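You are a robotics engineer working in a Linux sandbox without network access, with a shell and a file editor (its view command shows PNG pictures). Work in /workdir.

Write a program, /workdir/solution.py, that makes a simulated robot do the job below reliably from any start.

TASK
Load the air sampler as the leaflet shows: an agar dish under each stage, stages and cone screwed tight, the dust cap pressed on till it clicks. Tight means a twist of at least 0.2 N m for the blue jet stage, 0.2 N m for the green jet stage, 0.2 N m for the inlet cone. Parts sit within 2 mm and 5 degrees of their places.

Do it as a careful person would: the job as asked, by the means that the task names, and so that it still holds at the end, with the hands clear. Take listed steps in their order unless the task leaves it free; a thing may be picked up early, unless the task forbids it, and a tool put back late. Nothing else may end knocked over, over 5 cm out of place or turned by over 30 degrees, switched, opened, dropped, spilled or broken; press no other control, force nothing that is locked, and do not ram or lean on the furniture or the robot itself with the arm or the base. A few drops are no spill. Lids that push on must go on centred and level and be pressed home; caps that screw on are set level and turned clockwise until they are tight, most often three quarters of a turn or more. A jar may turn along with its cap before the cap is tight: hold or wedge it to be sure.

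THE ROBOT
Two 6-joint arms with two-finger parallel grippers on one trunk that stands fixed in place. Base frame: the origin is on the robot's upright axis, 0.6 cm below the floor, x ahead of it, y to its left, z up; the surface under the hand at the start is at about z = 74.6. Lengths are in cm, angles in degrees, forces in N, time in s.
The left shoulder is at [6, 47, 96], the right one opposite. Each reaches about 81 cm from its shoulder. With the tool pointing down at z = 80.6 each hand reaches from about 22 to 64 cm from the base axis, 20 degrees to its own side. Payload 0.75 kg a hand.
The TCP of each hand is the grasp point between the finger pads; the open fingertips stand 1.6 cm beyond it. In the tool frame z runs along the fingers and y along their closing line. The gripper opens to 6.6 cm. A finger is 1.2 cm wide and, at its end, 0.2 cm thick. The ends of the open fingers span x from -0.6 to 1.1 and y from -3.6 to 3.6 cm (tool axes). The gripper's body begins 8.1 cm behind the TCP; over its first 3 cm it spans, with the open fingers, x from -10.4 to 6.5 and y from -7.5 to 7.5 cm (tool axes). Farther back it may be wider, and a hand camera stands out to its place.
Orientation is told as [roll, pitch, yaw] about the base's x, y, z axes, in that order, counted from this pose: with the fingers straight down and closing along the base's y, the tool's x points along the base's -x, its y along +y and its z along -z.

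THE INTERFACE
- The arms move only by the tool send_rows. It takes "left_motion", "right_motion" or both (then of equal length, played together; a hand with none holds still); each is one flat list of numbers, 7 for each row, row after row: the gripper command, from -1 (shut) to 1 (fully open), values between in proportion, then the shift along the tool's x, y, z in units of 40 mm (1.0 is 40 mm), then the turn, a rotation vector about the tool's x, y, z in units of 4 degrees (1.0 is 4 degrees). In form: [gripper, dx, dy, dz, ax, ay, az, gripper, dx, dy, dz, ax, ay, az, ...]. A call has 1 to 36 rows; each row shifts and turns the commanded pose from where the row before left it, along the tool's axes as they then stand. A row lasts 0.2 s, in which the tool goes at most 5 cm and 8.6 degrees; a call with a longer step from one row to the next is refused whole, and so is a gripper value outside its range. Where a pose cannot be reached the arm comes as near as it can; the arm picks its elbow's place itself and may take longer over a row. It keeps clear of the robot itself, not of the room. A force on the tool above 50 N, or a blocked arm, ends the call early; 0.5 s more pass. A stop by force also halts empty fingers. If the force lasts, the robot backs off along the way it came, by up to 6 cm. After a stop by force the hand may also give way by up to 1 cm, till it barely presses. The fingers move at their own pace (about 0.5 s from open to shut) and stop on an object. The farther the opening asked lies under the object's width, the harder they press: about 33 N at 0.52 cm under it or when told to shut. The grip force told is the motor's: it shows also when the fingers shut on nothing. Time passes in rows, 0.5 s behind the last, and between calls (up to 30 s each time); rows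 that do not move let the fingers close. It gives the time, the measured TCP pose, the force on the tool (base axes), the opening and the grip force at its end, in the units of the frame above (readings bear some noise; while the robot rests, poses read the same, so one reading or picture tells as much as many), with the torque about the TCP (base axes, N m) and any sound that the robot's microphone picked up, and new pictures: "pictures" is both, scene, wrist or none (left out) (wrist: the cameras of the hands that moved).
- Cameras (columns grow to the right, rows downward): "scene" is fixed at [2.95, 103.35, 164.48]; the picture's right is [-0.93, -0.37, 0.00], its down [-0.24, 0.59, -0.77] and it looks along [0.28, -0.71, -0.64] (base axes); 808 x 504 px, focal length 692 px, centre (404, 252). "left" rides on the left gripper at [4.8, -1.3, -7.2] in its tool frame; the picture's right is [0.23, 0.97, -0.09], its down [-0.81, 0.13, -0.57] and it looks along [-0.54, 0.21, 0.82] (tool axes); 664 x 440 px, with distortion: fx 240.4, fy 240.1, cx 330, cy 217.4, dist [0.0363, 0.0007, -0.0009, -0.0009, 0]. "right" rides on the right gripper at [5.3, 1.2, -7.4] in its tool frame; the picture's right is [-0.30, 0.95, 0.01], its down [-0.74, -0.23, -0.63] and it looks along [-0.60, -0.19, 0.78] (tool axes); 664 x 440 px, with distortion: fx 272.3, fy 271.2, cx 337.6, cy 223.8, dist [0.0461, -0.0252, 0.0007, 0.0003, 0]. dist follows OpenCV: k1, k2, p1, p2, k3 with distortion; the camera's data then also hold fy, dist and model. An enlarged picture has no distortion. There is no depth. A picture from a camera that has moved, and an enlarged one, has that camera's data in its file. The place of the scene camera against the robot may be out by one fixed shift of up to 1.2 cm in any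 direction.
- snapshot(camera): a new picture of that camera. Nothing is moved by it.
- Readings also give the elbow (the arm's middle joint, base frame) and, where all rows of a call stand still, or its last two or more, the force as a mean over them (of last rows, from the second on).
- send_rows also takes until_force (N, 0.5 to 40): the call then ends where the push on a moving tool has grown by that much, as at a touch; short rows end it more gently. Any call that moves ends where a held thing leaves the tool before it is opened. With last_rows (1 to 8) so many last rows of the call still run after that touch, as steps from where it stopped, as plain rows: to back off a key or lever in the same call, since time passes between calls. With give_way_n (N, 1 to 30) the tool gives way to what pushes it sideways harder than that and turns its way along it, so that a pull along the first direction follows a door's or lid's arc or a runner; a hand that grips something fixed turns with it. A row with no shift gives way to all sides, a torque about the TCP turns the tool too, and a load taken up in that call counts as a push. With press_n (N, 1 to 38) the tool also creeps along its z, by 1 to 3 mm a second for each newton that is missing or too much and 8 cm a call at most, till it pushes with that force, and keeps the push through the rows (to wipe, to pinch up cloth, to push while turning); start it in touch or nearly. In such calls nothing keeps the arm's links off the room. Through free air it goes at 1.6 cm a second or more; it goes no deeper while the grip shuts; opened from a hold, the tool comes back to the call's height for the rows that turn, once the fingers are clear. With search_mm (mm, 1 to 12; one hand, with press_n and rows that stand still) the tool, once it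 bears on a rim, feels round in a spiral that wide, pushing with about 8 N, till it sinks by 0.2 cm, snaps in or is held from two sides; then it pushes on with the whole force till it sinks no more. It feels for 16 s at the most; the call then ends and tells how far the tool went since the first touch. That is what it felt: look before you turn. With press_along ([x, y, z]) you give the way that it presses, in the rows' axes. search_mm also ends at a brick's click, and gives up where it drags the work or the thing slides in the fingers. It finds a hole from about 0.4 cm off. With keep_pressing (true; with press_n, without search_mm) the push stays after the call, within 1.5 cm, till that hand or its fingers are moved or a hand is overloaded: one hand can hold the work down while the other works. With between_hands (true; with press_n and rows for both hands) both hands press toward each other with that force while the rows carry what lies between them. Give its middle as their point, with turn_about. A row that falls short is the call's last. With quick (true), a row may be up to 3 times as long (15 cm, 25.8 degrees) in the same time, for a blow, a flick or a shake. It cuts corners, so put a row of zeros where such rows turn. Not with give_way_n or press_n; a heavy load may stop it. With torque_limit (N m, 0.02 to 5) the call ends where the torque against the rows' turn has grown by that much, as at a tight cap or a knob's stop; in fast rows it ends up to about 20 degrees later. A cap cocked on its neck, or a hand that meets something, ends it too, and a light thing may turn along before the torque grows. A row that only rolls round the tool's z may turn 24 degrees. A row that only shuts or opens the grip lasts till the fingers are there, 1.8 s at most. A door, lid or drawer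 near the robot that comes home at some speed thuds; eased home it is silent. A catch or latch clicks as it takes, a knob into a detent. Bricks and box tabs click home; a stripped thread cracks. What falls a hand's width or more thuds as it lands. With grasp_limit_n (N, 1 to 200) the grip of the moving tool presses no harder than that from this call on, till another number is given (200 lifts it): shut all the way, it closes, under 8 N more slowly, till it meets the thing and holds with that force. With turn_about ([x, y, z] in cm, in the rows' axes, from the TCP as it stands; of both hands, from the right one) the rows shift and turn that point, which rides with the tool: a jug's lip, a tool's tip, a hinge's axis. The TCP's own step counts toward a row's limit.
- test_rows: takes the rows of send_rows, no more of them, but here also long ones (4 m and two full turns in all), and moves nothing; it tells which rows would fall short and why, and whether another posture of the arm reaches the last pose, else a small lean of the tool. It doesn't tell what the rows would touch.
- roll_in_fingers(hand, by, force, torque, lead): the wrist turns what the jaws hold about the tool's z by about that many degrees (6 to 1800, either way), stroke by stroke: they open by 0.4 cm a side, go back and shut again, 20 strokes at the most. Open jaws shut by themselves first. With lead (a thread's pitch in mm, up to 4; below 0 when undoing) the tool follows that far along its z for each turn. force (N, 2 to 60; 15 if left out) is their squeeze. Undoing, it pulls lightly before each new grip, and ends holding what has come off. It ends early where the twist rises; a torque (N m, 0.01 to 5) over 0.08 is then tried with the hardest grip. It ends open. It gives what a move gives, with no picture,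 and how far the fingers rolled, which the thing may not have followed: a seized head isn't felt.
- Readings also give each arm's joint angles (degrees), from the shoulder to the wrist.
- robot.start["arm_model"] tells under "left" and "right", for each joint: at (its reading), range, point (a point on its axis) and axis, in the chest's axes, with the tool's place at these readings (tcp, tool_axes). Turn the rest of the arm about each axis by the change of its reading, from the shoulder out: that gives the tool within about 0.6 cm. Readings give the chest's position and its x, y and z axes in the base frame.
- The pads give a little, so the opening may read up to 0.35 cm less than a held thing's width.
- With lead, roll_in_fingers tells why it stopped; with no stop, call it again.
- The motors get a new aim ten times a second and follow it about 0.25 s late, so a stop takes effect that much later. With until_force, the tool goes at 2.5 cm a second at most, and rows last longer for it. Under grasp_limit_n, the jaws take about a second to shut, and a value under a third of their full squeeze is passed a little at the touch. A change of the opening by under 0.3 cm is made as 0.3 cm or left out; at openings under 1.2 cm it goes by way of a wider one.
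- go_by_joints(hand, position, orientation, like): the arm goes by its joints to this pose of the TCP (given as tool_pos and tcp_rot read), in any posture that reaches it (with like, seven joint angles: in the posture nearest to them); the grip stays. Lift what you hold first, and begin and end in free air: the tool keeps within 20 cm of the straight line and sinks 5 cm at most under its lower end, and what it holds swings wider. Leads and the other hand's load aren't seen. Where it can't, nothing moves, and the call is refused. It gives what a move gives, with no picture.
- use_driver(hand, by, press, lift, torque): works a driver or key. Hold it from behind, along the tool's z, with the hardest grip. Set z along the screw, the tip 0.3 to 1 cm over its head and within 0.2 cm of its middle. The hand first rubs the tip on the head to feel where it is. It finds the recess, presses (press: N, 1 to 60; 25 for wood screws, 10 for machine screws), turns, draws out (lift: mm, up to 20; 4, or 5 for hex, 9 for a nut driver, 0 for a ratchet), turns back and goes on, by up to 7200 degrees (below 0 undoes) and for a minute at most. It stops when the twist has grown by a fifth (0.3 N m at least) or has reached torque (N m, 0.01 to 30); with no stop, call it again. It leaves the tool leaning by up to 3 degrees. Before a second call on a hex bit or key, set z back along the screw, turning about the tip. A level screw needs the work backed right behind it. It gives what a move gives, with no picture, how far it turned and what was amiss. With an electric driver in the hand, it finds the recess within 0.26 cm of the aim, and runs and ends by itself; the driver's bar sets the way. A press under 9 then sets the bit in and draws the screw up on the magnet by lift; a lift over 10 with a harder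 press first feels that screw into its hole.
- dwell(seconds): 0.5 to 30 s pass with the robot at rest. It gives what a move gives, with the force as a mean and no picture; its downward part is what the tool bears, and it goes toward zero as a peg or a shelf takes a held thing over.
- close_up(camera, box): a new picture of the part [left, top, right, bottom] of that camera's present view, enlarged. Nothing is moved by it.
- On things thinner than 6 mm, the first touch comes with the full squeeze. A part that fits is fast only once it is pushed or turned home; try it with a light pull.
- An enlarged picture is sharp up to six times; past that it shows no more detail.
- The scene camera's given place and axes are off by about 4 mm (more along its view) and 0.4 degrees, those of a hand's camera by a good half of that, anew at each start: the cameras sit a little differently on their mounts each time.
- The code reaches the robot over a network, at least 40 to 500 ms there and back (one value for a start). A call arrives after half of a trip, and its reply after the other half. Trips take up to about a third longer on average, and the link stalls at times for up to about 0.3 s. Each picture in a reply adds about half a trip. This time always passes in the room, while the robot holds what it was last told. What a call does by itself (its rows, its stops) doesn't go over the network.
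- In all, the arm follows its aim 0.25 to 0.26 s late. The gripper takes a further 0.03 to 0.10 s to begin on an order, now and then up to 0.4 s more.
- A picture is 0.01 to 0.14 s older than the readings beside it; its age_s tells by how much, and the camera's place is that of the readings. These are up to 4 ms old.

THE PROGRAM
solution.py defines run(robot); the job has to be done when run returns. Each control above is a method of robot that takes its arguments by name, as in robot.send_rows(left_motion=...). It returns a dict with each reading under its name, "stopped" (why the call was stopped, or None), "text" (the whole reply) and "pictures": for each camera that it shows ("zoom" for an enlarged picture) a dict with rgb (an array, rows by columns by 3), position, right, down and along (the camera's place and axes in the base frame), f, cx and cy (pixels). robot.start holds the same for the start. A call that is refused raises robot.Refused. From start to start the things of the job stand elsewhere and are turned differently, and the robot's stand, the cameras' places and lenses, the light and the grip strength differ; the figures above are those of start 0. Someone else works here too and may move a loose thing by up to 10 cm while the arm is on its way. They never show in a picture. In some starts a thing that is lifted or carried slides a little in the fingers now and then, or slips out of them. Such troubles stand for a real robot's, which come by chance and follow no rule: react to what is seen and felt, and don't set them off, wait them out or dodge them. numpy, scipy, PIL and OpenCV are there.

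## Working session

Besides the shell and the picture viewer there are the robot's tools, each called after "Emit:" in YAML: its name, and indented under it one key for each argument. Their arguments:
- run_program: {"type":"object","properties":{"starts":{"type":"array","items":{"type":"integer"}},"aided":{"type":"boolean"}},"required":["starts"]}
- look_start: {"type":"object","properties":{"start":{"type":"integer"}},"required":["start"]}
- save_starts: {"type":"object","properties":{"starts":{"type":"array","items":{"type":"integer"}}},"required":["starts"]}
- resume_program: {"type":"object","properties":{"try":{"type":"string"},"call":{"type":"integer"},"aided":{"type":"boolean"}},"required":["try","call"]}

Start 0 reads:
time_s: 0.0
left_tool_pos: [37.99, 32.81, 100.88]
left_tcp_rot: [0.3, 0.4, -0.1]
left_wrist_force: [0.1, 0.5, -0.6]
left_ft_torque: [0.0, 0.02, -0.02]
left_gripper_width: 6.6
left_grasp_force: 0.1
left_joint angles: [24.0, -0.6, 0.0, 100.6, -0.1, 80.5, 23.9]
left_elbow: [11.1, 44.72, 126.08]
right_tool_pos: [35.16, -4.14, 102.76]
right_tcp_rot: [-0.8, 0.5, 0.1]
right_wrist_force: [-0.9, -3.0, -1.3]
right_ft_torque: [0.1, -0.01, 0.01]
right_gripper_width: 6.6
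right_grasp_force: 0.0
right_joint angles: [55.8, 37.2, 0.0, 40.5, 0.0, 103.3, 55.7]
right_elbow: [18.92, -28.11, 116.29]
chest position: [0.02, 0.0, 95.99]
chest axes: [[1.0, 0.0, 0.0], [0.0, 1.0, 0.0], [0.0, 0.0, 1.0]]
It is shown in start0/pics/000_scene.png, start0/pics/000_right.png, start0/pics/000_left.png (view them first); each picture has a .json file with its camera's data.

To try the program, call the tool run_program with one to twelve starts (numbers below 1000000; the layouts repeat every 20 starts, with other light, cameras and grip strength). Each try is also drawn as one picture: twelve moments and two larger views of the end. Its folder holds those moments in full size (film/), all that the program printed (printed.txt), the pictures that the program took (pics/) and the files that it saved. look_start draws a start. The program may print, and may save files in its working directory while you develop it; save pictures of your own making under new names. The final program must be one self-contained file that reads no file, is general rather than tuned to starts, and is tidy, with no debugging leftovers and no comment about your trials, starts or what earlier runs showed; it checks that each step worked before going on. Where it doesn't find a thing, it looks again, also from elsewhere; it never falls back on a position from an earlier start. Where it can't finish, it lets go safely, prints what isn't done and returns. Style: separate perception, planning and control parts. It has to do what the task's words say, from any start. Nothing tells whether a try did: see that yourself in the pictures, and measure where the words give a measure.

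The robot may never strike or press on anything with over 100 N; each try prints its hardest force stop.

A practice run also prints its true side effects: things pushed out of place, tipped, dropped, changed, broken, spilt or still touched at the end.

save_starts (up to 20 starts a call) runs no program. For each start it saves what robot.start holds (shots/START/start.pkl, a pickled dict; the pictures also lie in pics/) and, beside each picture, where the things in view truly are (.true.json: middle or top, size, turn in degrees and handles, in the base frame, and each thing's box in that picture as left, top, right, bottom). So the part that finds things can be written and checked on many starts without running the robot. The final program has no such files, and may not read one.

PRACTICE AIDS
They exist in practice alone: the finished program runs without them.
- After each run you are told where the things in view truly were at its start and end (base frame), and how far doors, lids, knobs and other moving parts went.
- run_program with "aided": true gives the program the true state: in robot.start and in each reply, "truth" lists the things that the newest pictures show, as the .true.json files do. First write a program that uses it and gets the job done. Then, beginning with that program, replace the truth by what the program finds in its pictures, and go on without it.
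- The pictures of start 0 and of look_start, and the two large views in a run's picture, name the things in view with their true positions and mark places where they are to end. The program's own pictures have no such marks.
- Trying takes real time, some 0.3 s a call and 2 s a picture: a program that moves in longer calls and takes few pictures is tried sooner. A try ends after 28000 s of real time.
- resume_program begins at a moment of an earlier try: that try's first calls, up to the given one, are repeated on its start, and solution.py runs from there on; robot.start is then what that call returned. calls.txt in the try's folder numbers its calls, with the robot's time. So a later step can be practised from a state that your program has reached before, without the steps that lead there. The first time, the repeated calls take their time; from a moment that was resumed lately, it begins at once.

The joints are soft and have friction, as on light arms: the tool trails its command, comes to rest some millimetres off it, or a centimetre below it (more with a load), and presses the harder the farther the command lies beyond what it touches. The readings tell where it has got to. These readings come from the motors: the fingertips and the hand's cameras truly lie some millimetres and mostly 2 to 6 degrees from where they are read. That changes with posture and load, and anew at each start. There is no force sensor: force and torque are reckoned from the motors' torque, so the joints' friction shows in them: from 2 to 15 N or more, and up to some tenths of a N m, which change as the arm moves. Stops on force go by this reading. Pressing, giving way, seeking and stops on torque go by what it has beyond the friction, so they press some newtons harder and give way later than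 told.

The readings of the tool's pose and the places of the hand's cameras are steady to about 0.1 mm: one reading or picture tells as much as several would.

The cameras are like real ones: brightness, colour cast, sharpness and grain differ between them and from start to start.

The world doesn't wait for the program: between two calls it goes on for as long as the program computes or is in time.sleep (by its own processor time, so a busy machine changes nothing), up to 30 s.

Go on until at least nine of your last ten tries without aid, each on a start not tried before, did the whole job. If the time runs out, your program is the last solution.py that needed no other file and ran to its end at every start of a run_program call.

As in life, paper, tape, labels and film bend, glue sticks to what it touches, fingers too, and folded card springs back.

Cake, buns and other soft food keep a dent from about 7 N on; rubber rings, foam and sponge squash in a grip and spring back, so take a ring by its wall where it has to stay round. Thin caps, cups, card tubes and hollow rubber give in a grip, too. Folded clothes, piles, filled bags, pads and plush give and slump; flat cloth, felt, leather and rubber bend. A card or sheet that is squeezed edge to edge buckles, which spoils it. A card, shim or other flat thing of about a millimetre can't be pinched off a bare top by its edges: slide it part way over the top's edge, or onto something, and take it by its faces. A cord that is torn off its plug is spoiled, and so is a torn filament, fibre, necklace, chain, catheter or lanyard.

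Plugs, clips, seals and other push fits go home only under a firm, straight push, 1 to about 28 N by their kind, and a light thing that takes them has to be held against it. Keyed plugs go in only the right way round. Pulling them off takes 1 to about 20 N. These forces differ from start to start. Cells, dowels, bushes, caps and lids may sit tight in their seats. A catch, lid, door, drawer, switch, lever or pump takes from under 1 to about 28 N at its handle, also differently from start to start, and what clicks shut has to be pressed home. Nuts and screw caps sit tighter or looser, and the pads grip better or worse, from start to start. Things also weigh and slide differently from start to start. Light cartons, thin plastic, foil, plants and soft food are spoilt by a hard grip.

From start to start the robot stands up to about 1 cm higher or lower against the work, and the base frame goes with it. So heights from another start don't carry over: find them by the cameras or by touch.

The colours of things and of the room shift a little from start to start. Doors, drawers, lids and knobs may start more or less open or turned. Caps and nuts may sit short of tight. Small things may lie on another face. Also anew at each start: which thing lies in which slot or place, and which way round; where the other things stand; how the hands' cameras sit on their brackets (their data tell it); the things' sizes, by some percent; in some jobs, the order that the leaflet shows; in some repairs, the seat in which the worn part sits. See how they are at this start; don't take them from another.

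```bash
cd /workdir; ls -laR . | head -50; nproc; free -g; python3 -c "import cv2, scipy, numpy; print(cv2.__version__, scipy.__version__, numpy.__version__)"; for f in start0/pics/*.json; do echo $f; cat $f; echo; done
```

```text
.:
total 16
drwxr-xr-x  4 agent agent 4096 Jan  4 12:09 .
drwxr-xr-x 22 root  root  4096 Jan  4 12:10 ..
drwxr-xr-x  2 agent agent 4096 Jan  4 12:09 pics
drwxr-xr-x  3 agent agent 4096 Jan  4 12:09 start0

./pics:
total 8
drwxr-xr-x 2 agent agent 4096 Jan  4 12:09 .
drwxr-xr-x 4 agent agent 4096 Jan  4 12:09 ..

./start0:
total 12
drwxr-xr-x 3 agent agent 4096 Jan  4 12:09 .
drwxr-xr-x 4 agent agent 4096 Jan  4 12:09 ..
drwxr-xr-x 2 agent agent 4096 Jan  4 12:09 pics

./start0/pics:
total 1304
drwxr-xr-x 2 agent agent   4096 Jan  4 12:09 .
drwxr-xr-x 3 agent agent   4096 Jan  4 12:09 ..
-rw-r--r-- 1 agent agent    275 Jan  1  1970 000_left.json
-rw-r--r-- 1 agent agent 344822 Jan  1  1970 000_left.png
-rw-r--r-- 1 agent agent    273 Jan  1  1970 000_right.json
-rw-r--r-- 1 agent agent 427070 Jan  1  1970 000_right.png
-rw-r--r-- 1 agent agent    195 Jan  1  1970 000_scene.json
-rw-r--r-- 1 agent agent 533087 Jan  1  1970 000_scene.png
2
               total        used        free      shared  buff/cache   available
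Mem:               3           0           3           0           0           3
Swap:              0           0           0
4.12.0 1.16.1 2.3.5
start0/pics/000_left.json
{"position": [33.19, 31.43, 107.98], "right": [-0.2238, 0.9694, 0.1011], "down": [0.8164, 0.1297, 0.5628], "along": [0.5324, 0.2085, -0.8204], "f": 240.4, "cx": 330.0, "cy": 217.4, "fy": 240.1, "dist": [0.0363, 0.0007, -0.0009, -0.0009, 0], "model": "radial", "age_s": 0.022}
start0/pics/000_right.json
{"position": [29.89, -2.8, 110.15], "right": [0.297, 0.9546, -0.0221], "down": [0.7492, -0.2186, 0.6252], "along": [0.592, -0.2023, -0.7801], "f": 272.3, "cx": 337.6, "cy": 223.8, "fy": 271.2, "dist": [0.0461, -0.0252, 0.0007, 0.0003, 0], "model": "radial", "age_s": 0.042}
start0/pics/000_scene.json
{"position": [2.95, 103.35, 164.48], "right": [-0.9288, -0.3707, 0.0], "down": [-0.237, 0.5938, -0.7689], "along": [0.285, -0.7142, -0.6393], "f": 692.4, "cx": 404.0, "cy": 252.0, "age_s": 0.039}
```

View /workdir/start0/pics/000_scene.png

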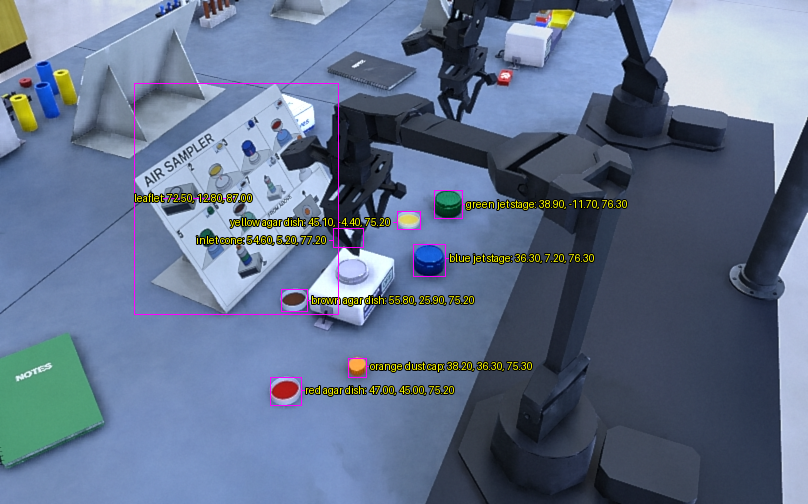

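View /workdir/start0/pics/000_right.png

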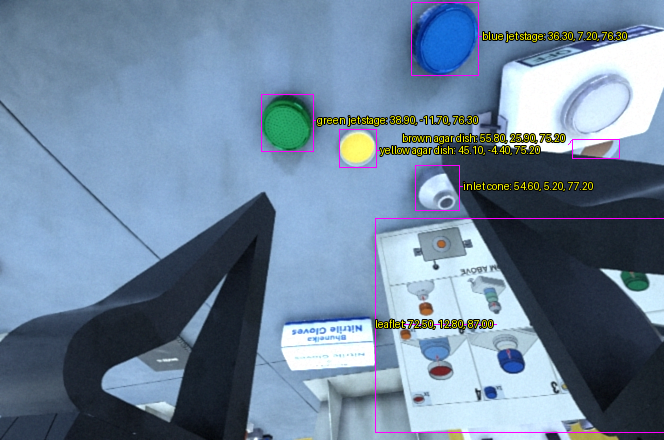

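View /workdir/start0/pics/000_left.png

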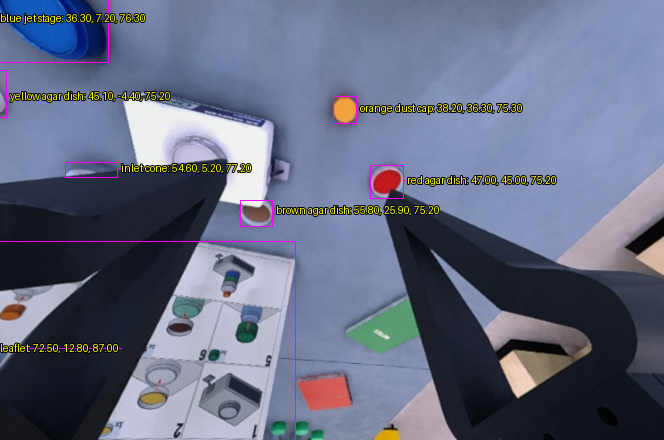

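Emit:
save_starts:
  starts: [0,1,2,3,4,5,6,7,8,9,10,11,12,13,14,15,16,17,18,19]

```text
shots/0: start.pkl, pics/000_scene.true.json, pics/000_right.true.json, pics/000_left.true.json
shots/1: start.pkl, pics/000_scene.true.json, pics/000_right.true.json, pics/000_left.true.json
shots/2: start.pkl, pics/000_scene.true.json, pics/000_right.true.json, pics/000_left.true.json
shots/3: start.pkl, pics/000_scene.true.json, pics/000_right.true.json, pics/000_left.true.json
shots/4: start.pkl, pics/000_scene.true.json, pics/000_right.true.json, pics/000_left.true.json
shots/5: start.pkl, pics/000_scene.true.json, pics/000_right.true.json, pics/000_left.true.json
shots/6: start.pkl, pics/000_scene.true.json, pics/000_right.true.json, pics/000_left.true.json
shots/7: start.pkl, pics/000_scene.true.json, pics/000_right.true.json, pics/000_left.true.json
shots/8: start.pkl, pics/000_scene.true.json, pics/000_right.true.json, pics/000_left.true.json
shots/9: start.pkl, pics/000_scene.true.json, pics/000_right.true.json, pics/000_left.true.json
shots/10: start.pkl, pics/000_scene.true.json, pics/000_right.true.json, pics/000_left.true.json
shots/11: start.pkl, pics/000_scene.true.json, pics/000_right.true.json, pics/000_left.true.json
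shots/12: start.pkl, pics/000_scene.true.json, pics/000_right.true.json, pics/000_left.true.json
shots/13: start.pkl, pics/000_scene.true.json, pics/000_right.true.json, pics/000_left.true.json
shots/14: start.pkl, pics/000_scene.true.json, pics/000_right.true.json, pics/000_left.true.json
shots/15: start.pkl, pics/000_scene.true.json, pics/000_right.true.json, pics/000_left.true.json
shots/16: start.pkl, pics/000_scene.true.json, pics/000_right.true.json, pics/000_left.true.json
shots/17: start.pkl, pics/000_scene.true.json, pics/000_right.true.json, pics/000_left.true.json
shots/18: start.pkl, pics/000_scene.true.json, pics/000_right.true.json, pics/000_left.true.json
shots/19: start.pkl, pics/000_scene.true.json, pics/000_right.true.json, pics/000_left.true.json
```

```bash
cd /workdir; ls shots/0 shots/0/pics; cat shots/0/pics/000_scene.true.json; echo; python3 -c "
import pickle
d=pickle.load(open('shots/0/start.pkl','rb'))
for k,v in d.items():
    if k=='pictures':
        for c,p in v.items():
            print(c,{a:(b if a!='rgb' else (b.shape,b.dtype)) for a,b in p.items()})
    else: print(k,':',v)
"
```

```text
shots/0:
pics
start.pkl

shots/0/pics:
000_left.json
000_left.png
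000_left.true.json
000_right.json
000_right.png
000_right.true.json
000_scene.json
000_scene.png
000_scene.true.json
{"time_s": 0.0, "things": [{"name": "yellow agar dish", "centre": [45.1, -4.4, 75.2], "size": [4.8, 4.8, 1.2], "yaw": -152.0, "tilt": 0, "foot_top_z": [74.6, 75.8], "box": [397, 211, 420, 229]}, {"name": "red agar dish", "centre": [47.0, 45.0, 75.2], "size": [4.8, 4.8, 1.2], "yaw": -59.0, "tilt": 0, "foot_top_z": [74.6, 75.8], "box": [270, 377, 301, 405]}, {"name": "brown agar dish", "centre": [55.8, 25.9, 75.2], "size": [4.8, 4.8, 1.2], "yaw": -14.0, "tilt": 0, "foot_top_z": [74.6, 75.8], "box": [281, 289, 307, 311]}, {"name": "blue jet stage", "centre": [36.3, 7.2, 76.3], "size": [6.0, 6.0, 3.4], "yaw": 36.0, "tilt": 0, "foot_top_z": [74.6, 77.9], "box": [413, 244, 445, 276]}, {"name": "green jet stage", "centre": [38.9, -11.7, 76.3], "size": [6.0, 6.0, 3.4], "yaw": 171.0, "tilt": 0, "foot_top_z": [74.6, 77.9], "box": [434, 190, 462, 218]}, {"name": "inlet cone", "centre": [54.6, 5.2, 77.2], "size": [6.0, 6.0, 5.2], "yaw": -38.0, "tilt": 0, "foot_top_z": [74.6, 79.8], "box": [333, 228, 363, 247]}, {"name": "orange dust cap", "centre": [38.2, 36.3, 75.3], "size": [2.9, 2.9, 1.5], "yaw": -20.0, "tilt": 0, "foot_top_z": [74.6, 76.1], "box": [348, 358, 366, 377]}, {"name": "leaflet", "centre": [72.5, 12.8, 87.0], "size": [39.4, 18.1, 24.9], "yaw": -96.0, "tilt": 0, "foot_top_z": [74.6, 99.5], "box": [134, 83, 338, 314]}]}
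stopped : None
text : time_s: 0.0
left_tool_pos: [37.99, 32.81, 100.88]
left_tcp_rot: [0.3, 0.4, -0.1]
left_wrist_force: [0.1, 0.5, -0.6]
left_ft_torque: [0.0, 0.02, -0.02]
left_gripper_width: 6.6
left_grasp_force: 0.1
left_joint angles: [24.0, -0.6, 0.0, 100.6, -0.1, 80.5, 23.9]
left_elbow: [11.1, 44.72, 126.08]
right_tool_pos: [35.16, -4.14, 102.76]
right_tcp_rot: [-0.8, 0.5, 0.1]
right_wrist_force: [-0.9, -3.0, -1.3]
right_ft_torque: [0.1, -0.01, 0.01]
right_gripper_width: 6.6
right_grasp_force: 0.0
right_joint angles: [55.8, 37.2, 0.0, 40.5, 0.0, 103.3, 55.7]
right_elbow: [18.92, -28.11, 116.29]
chest position: [0.02, 0.0, 95.99]
chest axes: [[1.0, 0.0, 0.0], [0.0, 1.0, 0.0], [0.0, 0.0, 1.0]]
time_s : 0.0
left_tool_pos : [37.99, 32.81, 100.88]
left_tcp_rot : [0.3, 0.4, -0.1]
left_wrist_force : [0.1, 0.5, -0.6]
left_ft_torque : [0.0, 0.02, -0.02]
left_gripper_width : 6.6
left_grasp_force : 0.1
left_joint angles : [24.0, -0.6, 0.0, 100.6, -0.1, 80.5, 23.9]
left_elbow : [11.1, 44.72, 126.08]
right_tool_pos : [35.16, -4.14, 102.76]
right_tcp_rot : [-0.8, 0.5, 0.1]
right_wrist_force : [-0.9, -3.0, -1.3]
right_ft_torque : [0.1, -0.01, 0.01]
right_gripper_width : 6.6
right_grasp_force : 0.0
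right_joint angles : [55.8, 37.2, 0.0, 40.5, 0.0, 103.3, 55.7]
right_elbow : [18.92, -28.11, 116.29]
chest position : [0.02, 0.0, 95.99]
chest axes : [[1.0, 0.0, 0.0], [0.0, 1.0, 0.0], [0.0, 0.0, 1.0]]
scene {'position': array([  2.95, 103.35, 164.48]), 'right': array([-0.9288, -0.3707,  0.    ]), 'down': array([-0.237 ,  0.5938, -0.7689]), 'along': array([ 0.285 , -0.7142, -0.6393]), 'f': 692.4, 'cx': 404.0, 'cy': 252.0, 'age_s': 0.039, 'rgb': ((504, 808, 3), dtype('uint8'))}
right {'position': array([ 29.89,  -2.8 , 110.15]), 'right': array([ 0.297 ,  0.9546, -0.0221]), 'down': array([ 0.7492, -0.2186,  0.6252]), 'along': array([ 0.592 , -0.2023, -0.7801]), 'f': 272.3, 'cx': 337.6, 'cy': 223.8, 'fy': 271.2, 'dist': array([ 0.0461, -0.0252,  0.0007,  0.0003,  0.    ]), 'model': 'radial', 'age_s': 0.042, 'rgb': ((440, 664, 3), dtype('uint8'))}
left {'position': array([ 33.19,  31.43, 107.98]), 'right': array([-0.2238,  0.9694,  0.1011]), 'down': array([0.8164, 0.1297, 0.5628]), 'along': array([ 0.5324,  0.2085, -0.8204]), 'f': 240.4, 'cx': 330.0, 'cy': 217.4, 'fy': 240.1, 'dist': array([ 0.0363,  0.0007, -0.0009, -0.0009,  0.    ]), 'model': 'radial', 'age_s': 0.022, 'rgb': ((440, 664, 3), dtype('uint8'))}
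arm_model : {'left': {'at': [23.96, -0.62, 0.0, 100.62, -0.08, 80.52, 23.87], 'range': [[-175.0, 175.0], [-104.0, 70.0], [0.0, 0.0], [2.0, 178.0], [-175.0, 175.0], [-105.0, 126.0], [-175.0, 175.0]], 'point': [[6.0, 47.0, -4.8], [6.0, 47.0, 0.0], [6.0, 47.0, 0.0], [11.14, 44.71, 30.06], [29.14, 36.71, 26.59], [38.14, 32.71, 24.85], [38.06, 32.77, 14.38]], 'axis': [[0.0, 0.0, -1.0], [0.4062, 0.9138, 0.0], [0.0, 0.0, 0.0], [0.4062, 0.9138, 0.0], [-0.8999, 0.4, 0.1736], [0.4064, 0.9137, 0.0015], [0.0078, -0.005, 1.0]], 'slides': [False, False, False, False, False, False, False], 'tcp': [37.99, 32.81, 4.88], 'tool_axes': [[-1.0, 0.0011, 0.007], [0.0012, 1.0, 0.005], [-0.007, 0.005, -1.0]]}, 'right': {'at': [55.77, 37.17, 0.0, 40.49, 0.02, 103.3, 55.65], 'range': [[-175.0, 175.0], [-104.0, 70.0], [0.0, 0.0], [2.0, 178.0], [-175.0, 175.0], [-105.0, 126.0], [-175.0, 175.0]], 'point': [[6.0, -47.0, -4.81], [6.0, -47.0, 0.0], [6.0, -47.0, 0.0], [18.87, -28.09, 20.31], [29.86, -11.94, 24.58], [35.35, -3.86, 26.72], [35.25, -4.01, 16.25]], 'axis': [[0.0, 0.0, 1.0], [-0.8268, 0.5626, 0.0], [0.0, 0.0, 0.0], [-0.8268, 0.5626, 0.0], [0.5496, 0.8076, 0.2137], [-0.8268, 0.5625, 0.0003], [-0.0097, -0.0137, -0.9999]], 'slides': [False, False, False, False, False, False, False], 'tcp': [35.17, -4.14, 6.75], 'tool_axes': [[-1.0, -0.0012, 0.0089], [-0.0013, 0.9999, -0.0137], [-0.0089, -0.0137, -0.9999]]}}
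```

```bash
cd /workdir; mkdir -p view; python3 -c "
import pickle,cv2,numpy as np
ims=[]
for i in range(20):
    d=pickle.load(open(f'shots/{i}/start.pkl','rb'))
    im=d['pictures']['scene']['rgb'][:,:,::-1].copy()
    cv2.putText(im,str(i),(10,30),0,1,(0,0,255),2)
    ims.append(im)
for k in range(5):
    a=ims[4*k:4*k+4]
    cv2.imwrite(f'view/sc{k}.png',np.vstack([np.hstack(a[:2]),np.hstack(a[2:])]))
"
```

```text
(no output)
```

View /workdir/view/sc0.png

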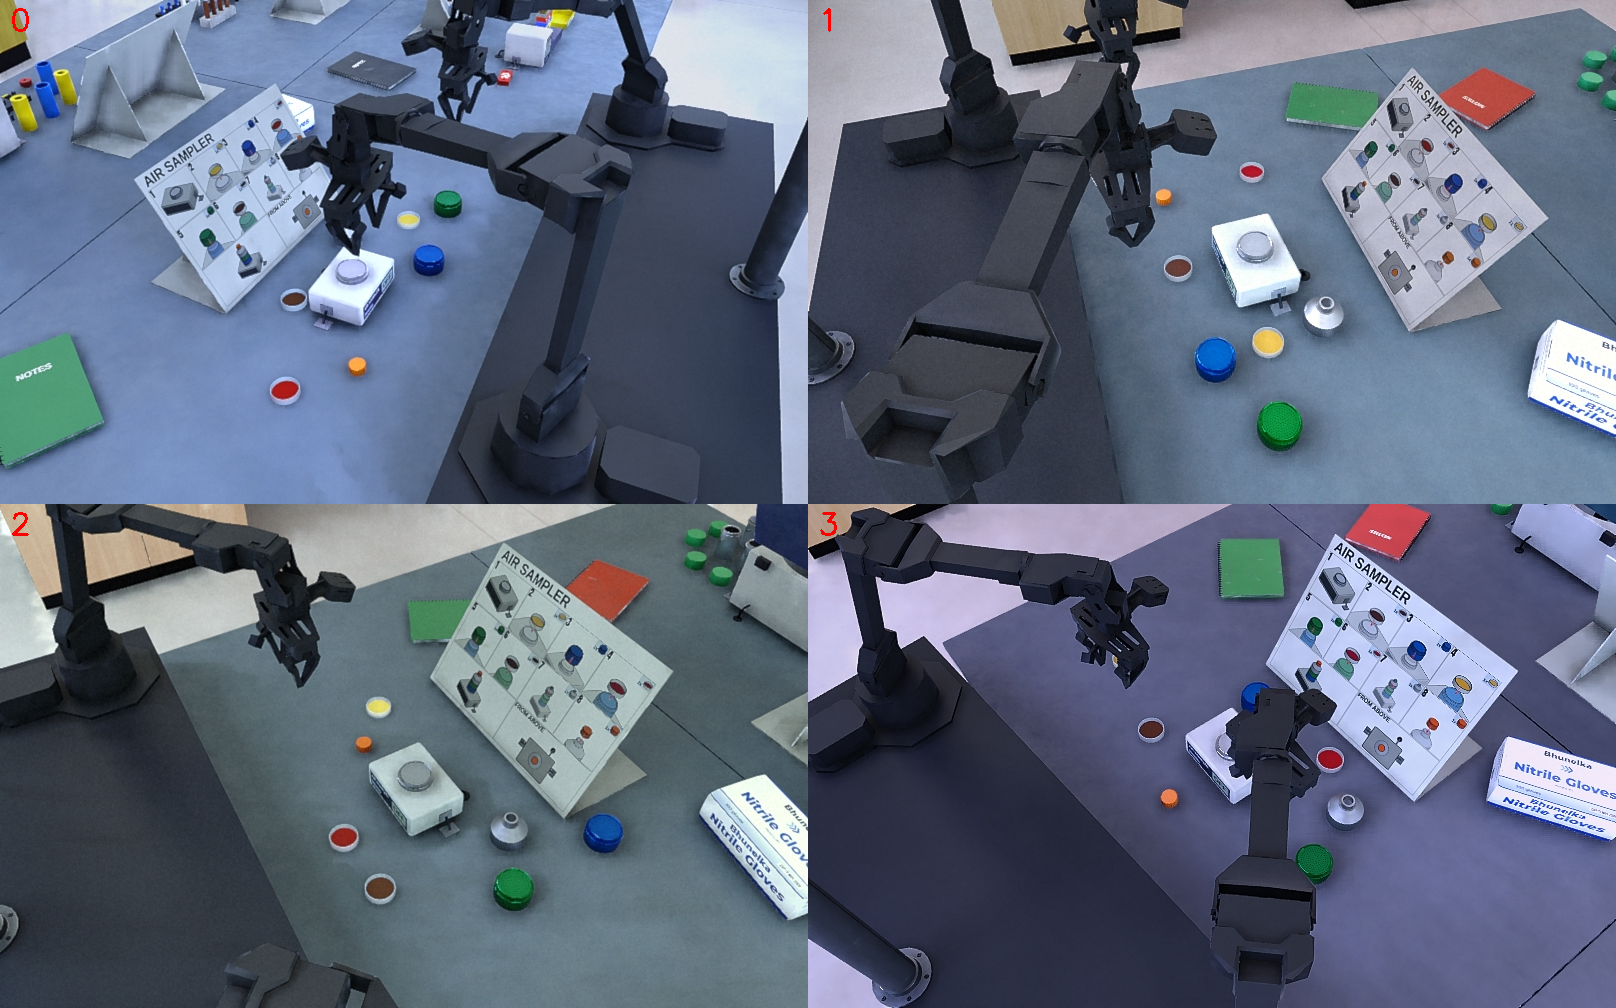

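View /workdir/view/sc1.png

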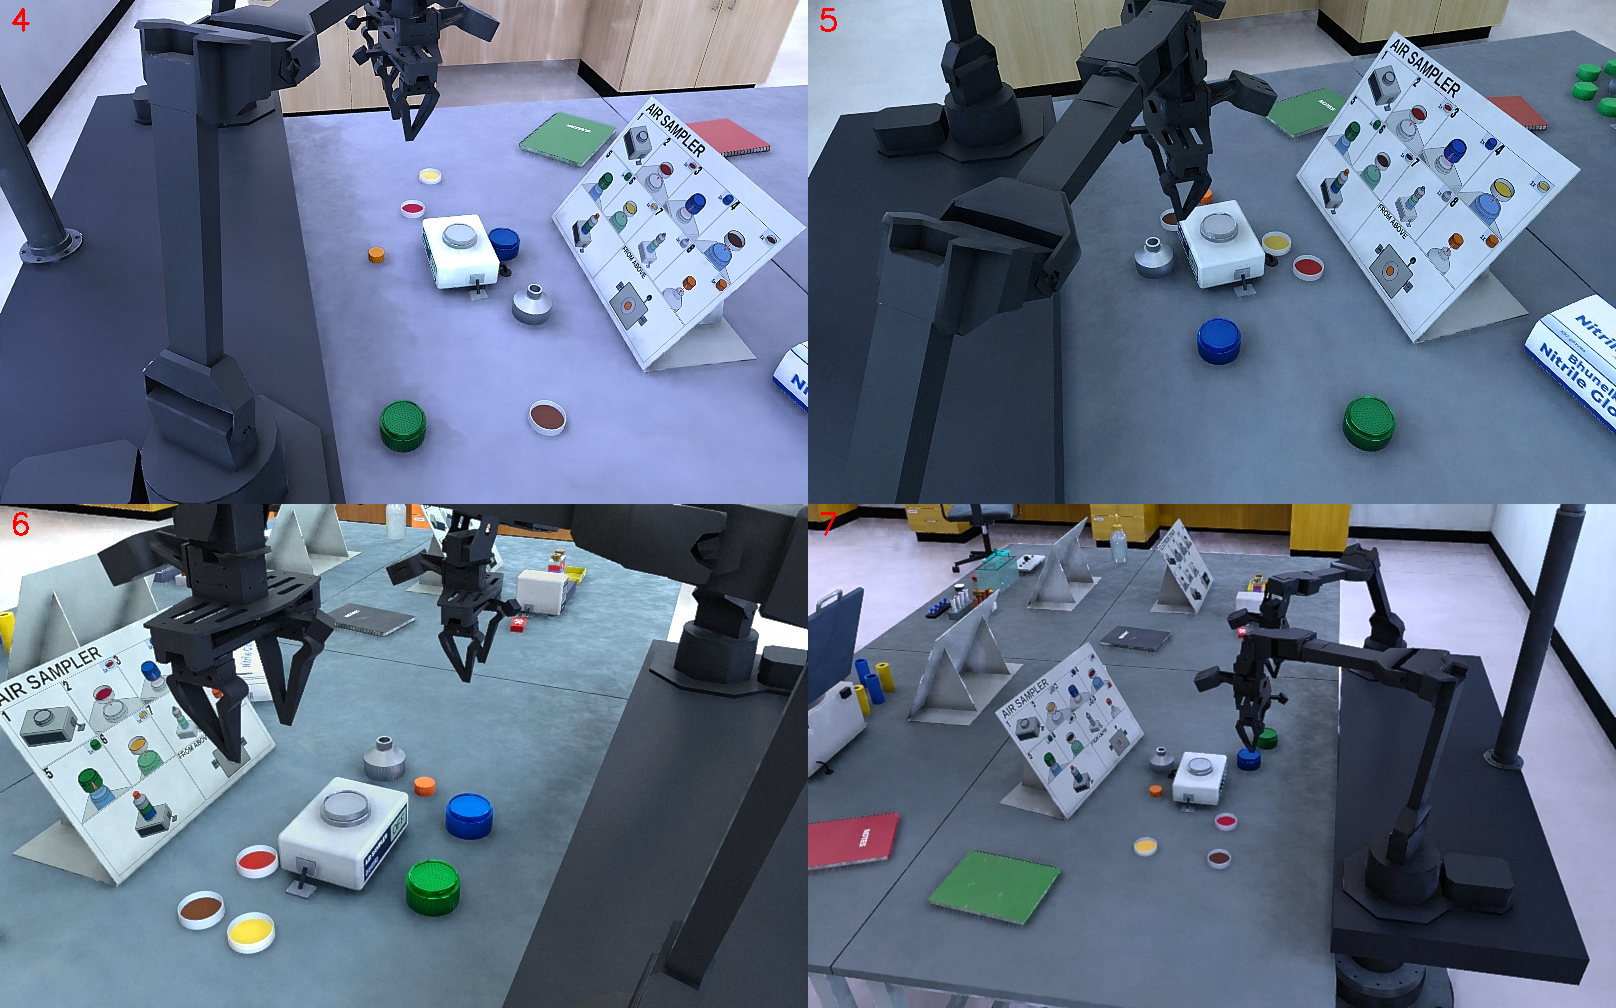

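```bash
cd /workdir; python3 -c "
import json,pickle
for i in range(20):
    T={}
    for c in ['scene','left','right']:
        for t in json.load(open(f'shots/{i}/pics/000_{c}.true.json'))['things']:
            T.setdefault(t['name'],t).setdefault('cams','');T[t['name']]['cams']+=c[0]
    d=pickle.load(open(f'shots/{i}/start.pkl','rb'))
    print(i,d['left_tool_pos'],d['right_tool_pos'],d['pictures']['scene']['position'], d['arm_model']['left']['point'][1], d['chest position'])
    print('   ',' | '.join('%s %s %s'%(n.split()[0],t['centre'][:2],t['cams']) + (' yaw %d'%t['yaw'] if n=='leaflet' else '') + (' TILT %d'%t['tilt'] if t['tilt'] else '') for n,t in T.items()))
    print('   ',' | '.join('%s %s'%(n.split()[0],t['size'][1:]) for n,t in T.items() if n.split()[0] in('red','blue','inlet','orange')), T['leaflet']['foot_top_z'])
"
```

```text
0 [37.99, 32.81, 100.88] [35.16, -4.14, 102.76] [  2.95 103.35 164.48] [6.0, 47.0, 0.0] [0.02, 0.0, 95.99]
    yellow [45.1, -4.4] slr | red [47.0, 45.0] slr | brown [55.8, 25.9] slr | blue [36.3, 7.2] slr | green [38.9, -11.7] slr | inlet [54.6, 5.2] slr | orange [38.2, 36.3] slr | leaflet [72.5, 12.8] slr yaw -96
    red [4.8, 1.2] | blue [6.0, 3.4] | inlet [6.0, 5.2] | orange [2.9, 1.5] [74.6, 99.5]
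1 [31.44, 16.42, 110.91] [27.76, -8.48, 105.97] [ 23.15 -55.76 156.82] [6.0, 47.0, 0.0] [0.0, 0.01, 96.0]
    red [58.3, 27.9] slr | yellow [46.1, -13.1] slr | brown [35.7, 6.9] slr | blue [36.4, -14.0] slr | green [42.3, -27.6] slr | inlet [56.9, -11.6] slr | orange [37.8, 26.0] slrTraceback (most recent call last):
  File "<string>", line 11, in <module>
    print('   ',' | '.join('%s %s'%(n.split()[0],t['size'][1:]) for n,t in T.items() if n.split()[0] in('red','blue','inlet','orange')), T['leaflet']['foot_top_z'])
                                                                                                                                         ~^^^^^^^^^^^
KeyError: 'leaflet'
```

```bash
cd /workdir; python3 -c "
import json,pickle
for i in range(20):
    T={}
    for c in ['scene','left','right']:
        for t in json.load(open(f'shots/{i}/pics/000_{c}.true.json'))['things']:
            T.setdefault(t['name'],t).setdefault('cams','');T[t['name']]['cams']+=c[0]
    d=pickle.load(open(f'shots/{i}/start.pkl','rb'))
    print(i,d['left_tool_pos'],d['right_tool_pos'],d['pictures']['scene']['position'],d['pictures']['scene']['f'], d['arm_model']['left']['point'][1], d['chest position'])
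    print('   ',' | '.join('%s %s %s'%(n.split()[0],t['centre'][:2],t['cams']) + (' yaw %d'%t['yaw'] if n=='leaflet' else '') + (' TILT %d'%t['tilt'] if t['tilt'] else '') for n,t in T.items()))
    print('   ',' | '.join('%s %s'%(n.split()[0],t['size'][1:]) for n,t in T.items() if n.split()[0] in('red','blue','inlet','orange')), list(T.values())[0]['foot_top_z'])
"
```

```text
0 [37.99, 32.81, 100.88] [35.16, -4.14, 102.76] [  2.95 103.35 164.48] 692.4 [6.0, 47.0, 0.0] [0.02, 0.0, 95.99]
    yellow [45.1, -4.4] slr | red [47.0, 45.0] slr | brown [55.8, 25.9] slr | blue [36.3, 7.2] slr | green [38.9, -11.7] slr | inlet [54.6, 5.2] slr | orange [38.2, 36.3] slr | leaflet [72.5, 12.8] slr yaw -96
    red [4.8, 1.2] | blue [6.0, 3.4] | inlet [6.0, 5.2] | orange [2.9, 1.5] [74.6, 75.8]
1 [31.44, 16.42, 110.91] [27.76, -8.48, 105.97] [ 23.15 -55.76 156.82] 545.8 [6.0, 47.0, 0.0] [0.0, 0.01, 96.0]
    red [58.3, 27.9] slr | yellow [46.1, -13.1] slr | brown [35.7, 6.9] slr | blue [36.4, -14.0] slr | green [42.3, -27.6] slr | inlet [56.9, -11.6] slr | orange [37.8, 26.0] slr
    red [5.3, 1.4] | blue [6.7, 3.7] | inlet [6.7, 5.8] | orange [3.2, 1.7] [74.1, 75.5]
2 [33.33, 12.02, 102.22] [32.17, -72.2, 100.03] [  8.51 -69.59 173.36] 692.4 [6.0, 47.0, 0.0] [0.01, 0.0, 96.01]
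    yellow [53.9, 23.2] slr | red [33.3, -3.2] slr | brown [34.1, -15.3] slr | blue [73.1, -24.6] slr | green [52.9, -26.3] slr | inlet [58.9, -16.4] slr | orange [46.4, 15.0] slr
    red [5.1, 1.3] | blue [6.4, 3.5] | inlet [6.4, 5.5] | orange [3.0, 1.6] [73.7, 75.0]
3 [33.25, 12.34, 102.06] [36.58, -20.22, 100.26] [ -4.96 -53.69 191.7 ] 692.4 [6.0, 47.0, 0.0] [0.01, 0.01, 95.99]
    brown [40.5, 14.9] slr | yellow [48.5, 33.5] slr | red [61.9, -14.9] slr | blue [61.4, 5.2] slr | green [42.6, -28.1] slr | inlet [54.8, -24.8] slr | orange [32.6, 0.1] slr
    red [5.4, 1.4] | blue [6.8, 3.8] | inlet [6.8, 5.8] | orange [3.2, 1.7] [73.7, 75.1]
4 [34.59, 7.7, 104.04] [32.68, -13.71, 106.2] [ 16.47 -80.63 139.15] 573.5 [6.0, 47.0, 0.0] [0.0, 0.0, 95.99]
    red [40.2, 10.3] slr | brown [45.7, -41.3] slr | yellow [46.9, 21.8] slr | blue [53.0, -5.5] slr | green [26.7, -38.8] slr | inlet [51.7, -21.7] slr | orange [30.2, -2.7] slr
    red [4.7, 1.2] | blue [6.0, 3.3] | inlet [6.0, 5.1] | orange [2.8, 1.5] [74.2, 75.4]
5 [34.96, 23.01, 102.7] [35.28, -3.17, 101.22] [ 28.09 -59.36 144.82] 591.9 [6.0, 47.0, 0.0] [0.02, -0.0, 95.99]
    red [58.4, 7.7] slr | yellow [54.9, 14.7] slr | brown [38.3, 25.0] slr | blue [40.2, -5.5] slr | green [56.5, -22.7] slr | inlet [33.1, 14.0] slr | orange [45.0, 30.8] slr
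    red [5.1, 1.3] | blue [6.4, 3.6] | inlet [6.4, 5.5] | orange [3.1, 1.6] [73.5, 74.8]
6 [38.25, 42.77, 108.44] [35.42, -0.2, 98.07] [  8.68  81.41 133.53] 692.4 [6.0, 47.0, 0.0] [-0.01, 0.0, 96.01]
    red [56.3, 22.9] slr | brown [57.0, 33.5] slr | yellow [49.3, 34.1] slr | blue [33.7, 2.7] slr | green [32.6, 19.1] slr | inlet [51.5, -6.1] slr | orange [43.2, -3.1] slr
    red [5.4, 1.4] | blue [6.8, 3.8] | inlet [6.8, 5.8] | orange [3.2, 1.7] [73.9, 75.3]
7 [35.7, 32.28, 103.54] [34.95, -5.44, 101.09] [ 23.87 147.54 174.17] 692.4 [6.0, 47.0, 0.0] [-0.01, -0.0, 96.01]
    yellow [58.2, 35.0] slr | red [42.2, 23.3] slr | brown [41.7, 36.1] slr | blue [40.2, -2.1] slr | green [36.9, -13.2] slr | inlet [62.1, 2.9] slr | orange [60.9, 14.7] slr
    red [5.0, 1.3] | blue [6.3, 3.5] | inlet [6.3, 5.4] | orange [3.0, 1.6] [74.0, 75.3]
8 [32.53, 14.11, 106.08] [32.85, -13.21, 102.0] [-16.31 -33.98 143.93] 692.4 [6.0, 47.0, 0.0] [0.03, -0.02, 96.0]
    brown [59.1, 22.1] slr | yellow [61.2, 39.0] slr | red [52.7, -2.8] slr | blue [61.0, -22.7] slr | green [36.5, -21.4] slr | inlet [61.2, 9.9] slr | orange [37.2, 4.0] slr
    red [4.8, 1.3] | blue [6.1, 3.4] | inlet [6.1, 5.2] | orange [2.9, 1.6] [73.9, 75.1]
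9 [34.01, 9.74, 97.85] [33.8, -24.72, 109.87] [ 36.87 -76.21 141.63] 588.2 [6.0, 47.0, 0.0] [-0.0, 0.02, 96.02]
    red [35.6, -2.4] slr | brown [49.0, 15.6] slr | yellow [72.7, -28.6] slr | blue [52.3, -23.8] slr | green [45.9, -35.3] slr | inlet [62.9, -2.3] slr | orange [40.5, 25.0] slr
    red [5.2, 1.4] | blue [6.6, 3.7] | inlet [6.6, 5.6] | orange [3.1, 1.7] [73.6, 74.9]
10 [41.51, 76.85, 98.58] [26.68, -11.36, 107.73] [ 41.66  82.76 177.21] 692.4 [6.0, 47.0, 0.0] [-0.0, -0.0, 95.99]
    brown [61.6, 11.8] slr | yellow [65.8, 24.8] slr | red [29.9, 5.4] slr | blue [56.6, -18.4] slr | green [41.6, 3.8] slr | inlet [40.2, -14.7] slr | orange [55.4, -31.5] slr
    red [5.3, 1.4] | blue [6.7, 3.7] | inlet [6.7, 5.8] | orange [3.2, 1.7] [74.8, 76.2]
11 [34.4, 8.49, 98.47] [36.25, -27.99, 105.08] [ 16.99 119.83 181.41] 692.4 [6.0, 47.0, 0.0] [-0.01, -0.02, 96.0]
    brown [61.3, 18.6] slr | yellow [31.6, 9.9] slr | red [47.7, 12.2] slr | blue [41.2, -5.3] slr | green [59.7, -29.3] slr | inlet [51.3, -18.4] slr | orange [49.5, -38.7] slr
    red [5.0, 1.3] | blue [6.2, 3.5] | inlet [6.2, 5.4] | orange [3.0, 1.6] [74.4, 75.7]
12 [35.28, 3.22, 97.0] [40.47, -40.66, 102.53] [ 35.24  62.28 135.4 ] 628.0 [6.0, 47.0, 0.0] [-0.0, 0.01, 96.0]
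    brown [44.0, 14.2] slr | yellow [57.4, 1.7] slr | red [33.5, -1.4] slr | blue [35.6, -27.0] slr | green [46.5, -44.0] slr | inlet [58.2, -19.4] slr | orange [53.4, -35.9] slr
    red [5.0, 1.3] | blue [6.3, 3.5] | inlet [6.3, 5.4] | orange [3.0, 1.6] [73.0, 74.3]
13 [32.98, 12.98, 102.73] [32.31, -14.43, 103.45] [ 29.19 -68.91 152.31] 478.9 [6.0, 47.0, 0.0] [0.0, 0.01, 96.0]
    brown [58.8, 1.8] slr | yellow [36.2, -41.1] slr | red [37.7, 3.2] slr | blue [49.8, -26.0] slr | green [61.1, -25.3] slr | inlet [38.2, -21.3] slr | orange [53.7, 23.5] slr
    red [4.7, 1.2] | blue [5.9, 3.3] | inlet [5.9, 5.1] | orange [2.8, 1.5] [74.4, 75.6]
14 [33.83, 24.66, 103.1] [27.9, -7.82, 105.14] [  6.25 -72.25 134.06] 680.0 [6.0, 47.0, 0.0] [-0.01, -0.01, 96.0]
    red [45.3, 24.3] slr | yellow [66.5, -32.9] slr | brown [47.6, 17.4] slr | blue [43.2, -7.3] slr | green [31.6, -22.0] slr | inlet [64.8, -1.7] slr | orange [60.5, 23.7] slr
    red [5.1, 1.3] | blue [6.5, 3.6] | inlet [6.5, 5.6] | orange [3.1, 1.6] [73.8, 75.2]
15 [35.37, 2.99, 101.17] [31.24, -27.82, 110.41] [  11.06 -102.26  158.52] 692.4 [6.0, 47.0, 0.0] [-0.01, 0.01, 95.99]
    red [48.4, 9.5] slr | yellow [50.1, 24.9] slr | brown [52.2, -17.8] slr | blue [62.1, 4.4] slr | green [33.5, -31.2] slr | inlet [34.3, -4.8] slr | orange [60.5, -18.3] slr
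    red [5.3, 1.4] | blue [6.7, 3.7] | inlet [6.7, 5.8] | orange [3.2, 1.7] [74.8, 76.2]
16 [37.58, 23.35, 105.64] [34.67, -6.93, 98.13] [ 27.34  80.02 141.8 ] 692.4 [6.0, 47.0, 0.0] [0.01, -0.0, 96.01]
    red [33.5, 20.8] slr | yellow [56.4, 24.7] slr | brown [67.7, 32.7] slr | blue [61.4, -24.1] slr | green [52.6, -11.2] slr | inlet [39.3, -1.3] slr | orange [54.4, 14.4] slr
    red [5.1, 1.3] | blue [6.5, 3.6] | inlet [6.5, 5.5] | orange [3.1, 1.6] [74.1, 75.4]
17 [33.85, 10.39, 97.4] [36.03, -21.27, 100.52] [ -0.51 -62.94 191.84] 692.4 [6.0, 47.0, 0.0] [-0.01, -0.0, 96.0]
    brown [43.8, -37.3] slr | yellow [53.8, 21.8] slr | red [56.7, -9.7] slr | blue [52.2, -37.6] slr | green [60.0, -20.4] slr | inlet [44.2, -29.9] slr | orange [59.0, 29.5] slr | leaflet [77.0, -15.7] slr yaw -93
    red [4.8, 1.2] | blue [6.0, 3.4] | inlet [6.0, 5.2] | orange [2.9, 1.5] [73.4, 74.7]
18 [34.29, 24.05, 101.6] [34.73, -7.12, 103.3] [ 34.63 112.45 155.09] 692.4 [6.0, 47.0, 0.0] [0.01, -0.0, 96.02]
    brown [47.2, 36.9] slr | yellow [27.1, -17.9] slr | red [53.6, 19.2] slr | blue [38.4, -19.9] slr | green [51.1, -28.8] slr | inlet [56.1, -12.5] slr | orange [60.4, 10.1] slr
    red [5.0, 1.3] | blue [6.3, 3.5] | inlet [6.3, 5.4] | orange [3.0, 1.6] [73.7, 75.0]
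19 [34.38, 8.37, 100.01] [31.35, -16.53, 106.1] [ 24.66  92.71 153.38] 692.4 [6.0, 47.0, 0.0] [-0.0, -0.01, 96.01]
    red [57.8, -23.0] slr | yellow [33.3, -7.2] slr | brown [62.3, 15.2] slr | blue [62.1, -1.3] slr | green [39.2, -27.4] slr | inlet [29.3, -22.8] slr | orange [42.3, 7.3] slr
    red [5.3, 1.4] | blue [6.6, 3.7] | inlet [6.6, 5.7] | orange [3.2, 1.7] [73.5, 74.9]
```

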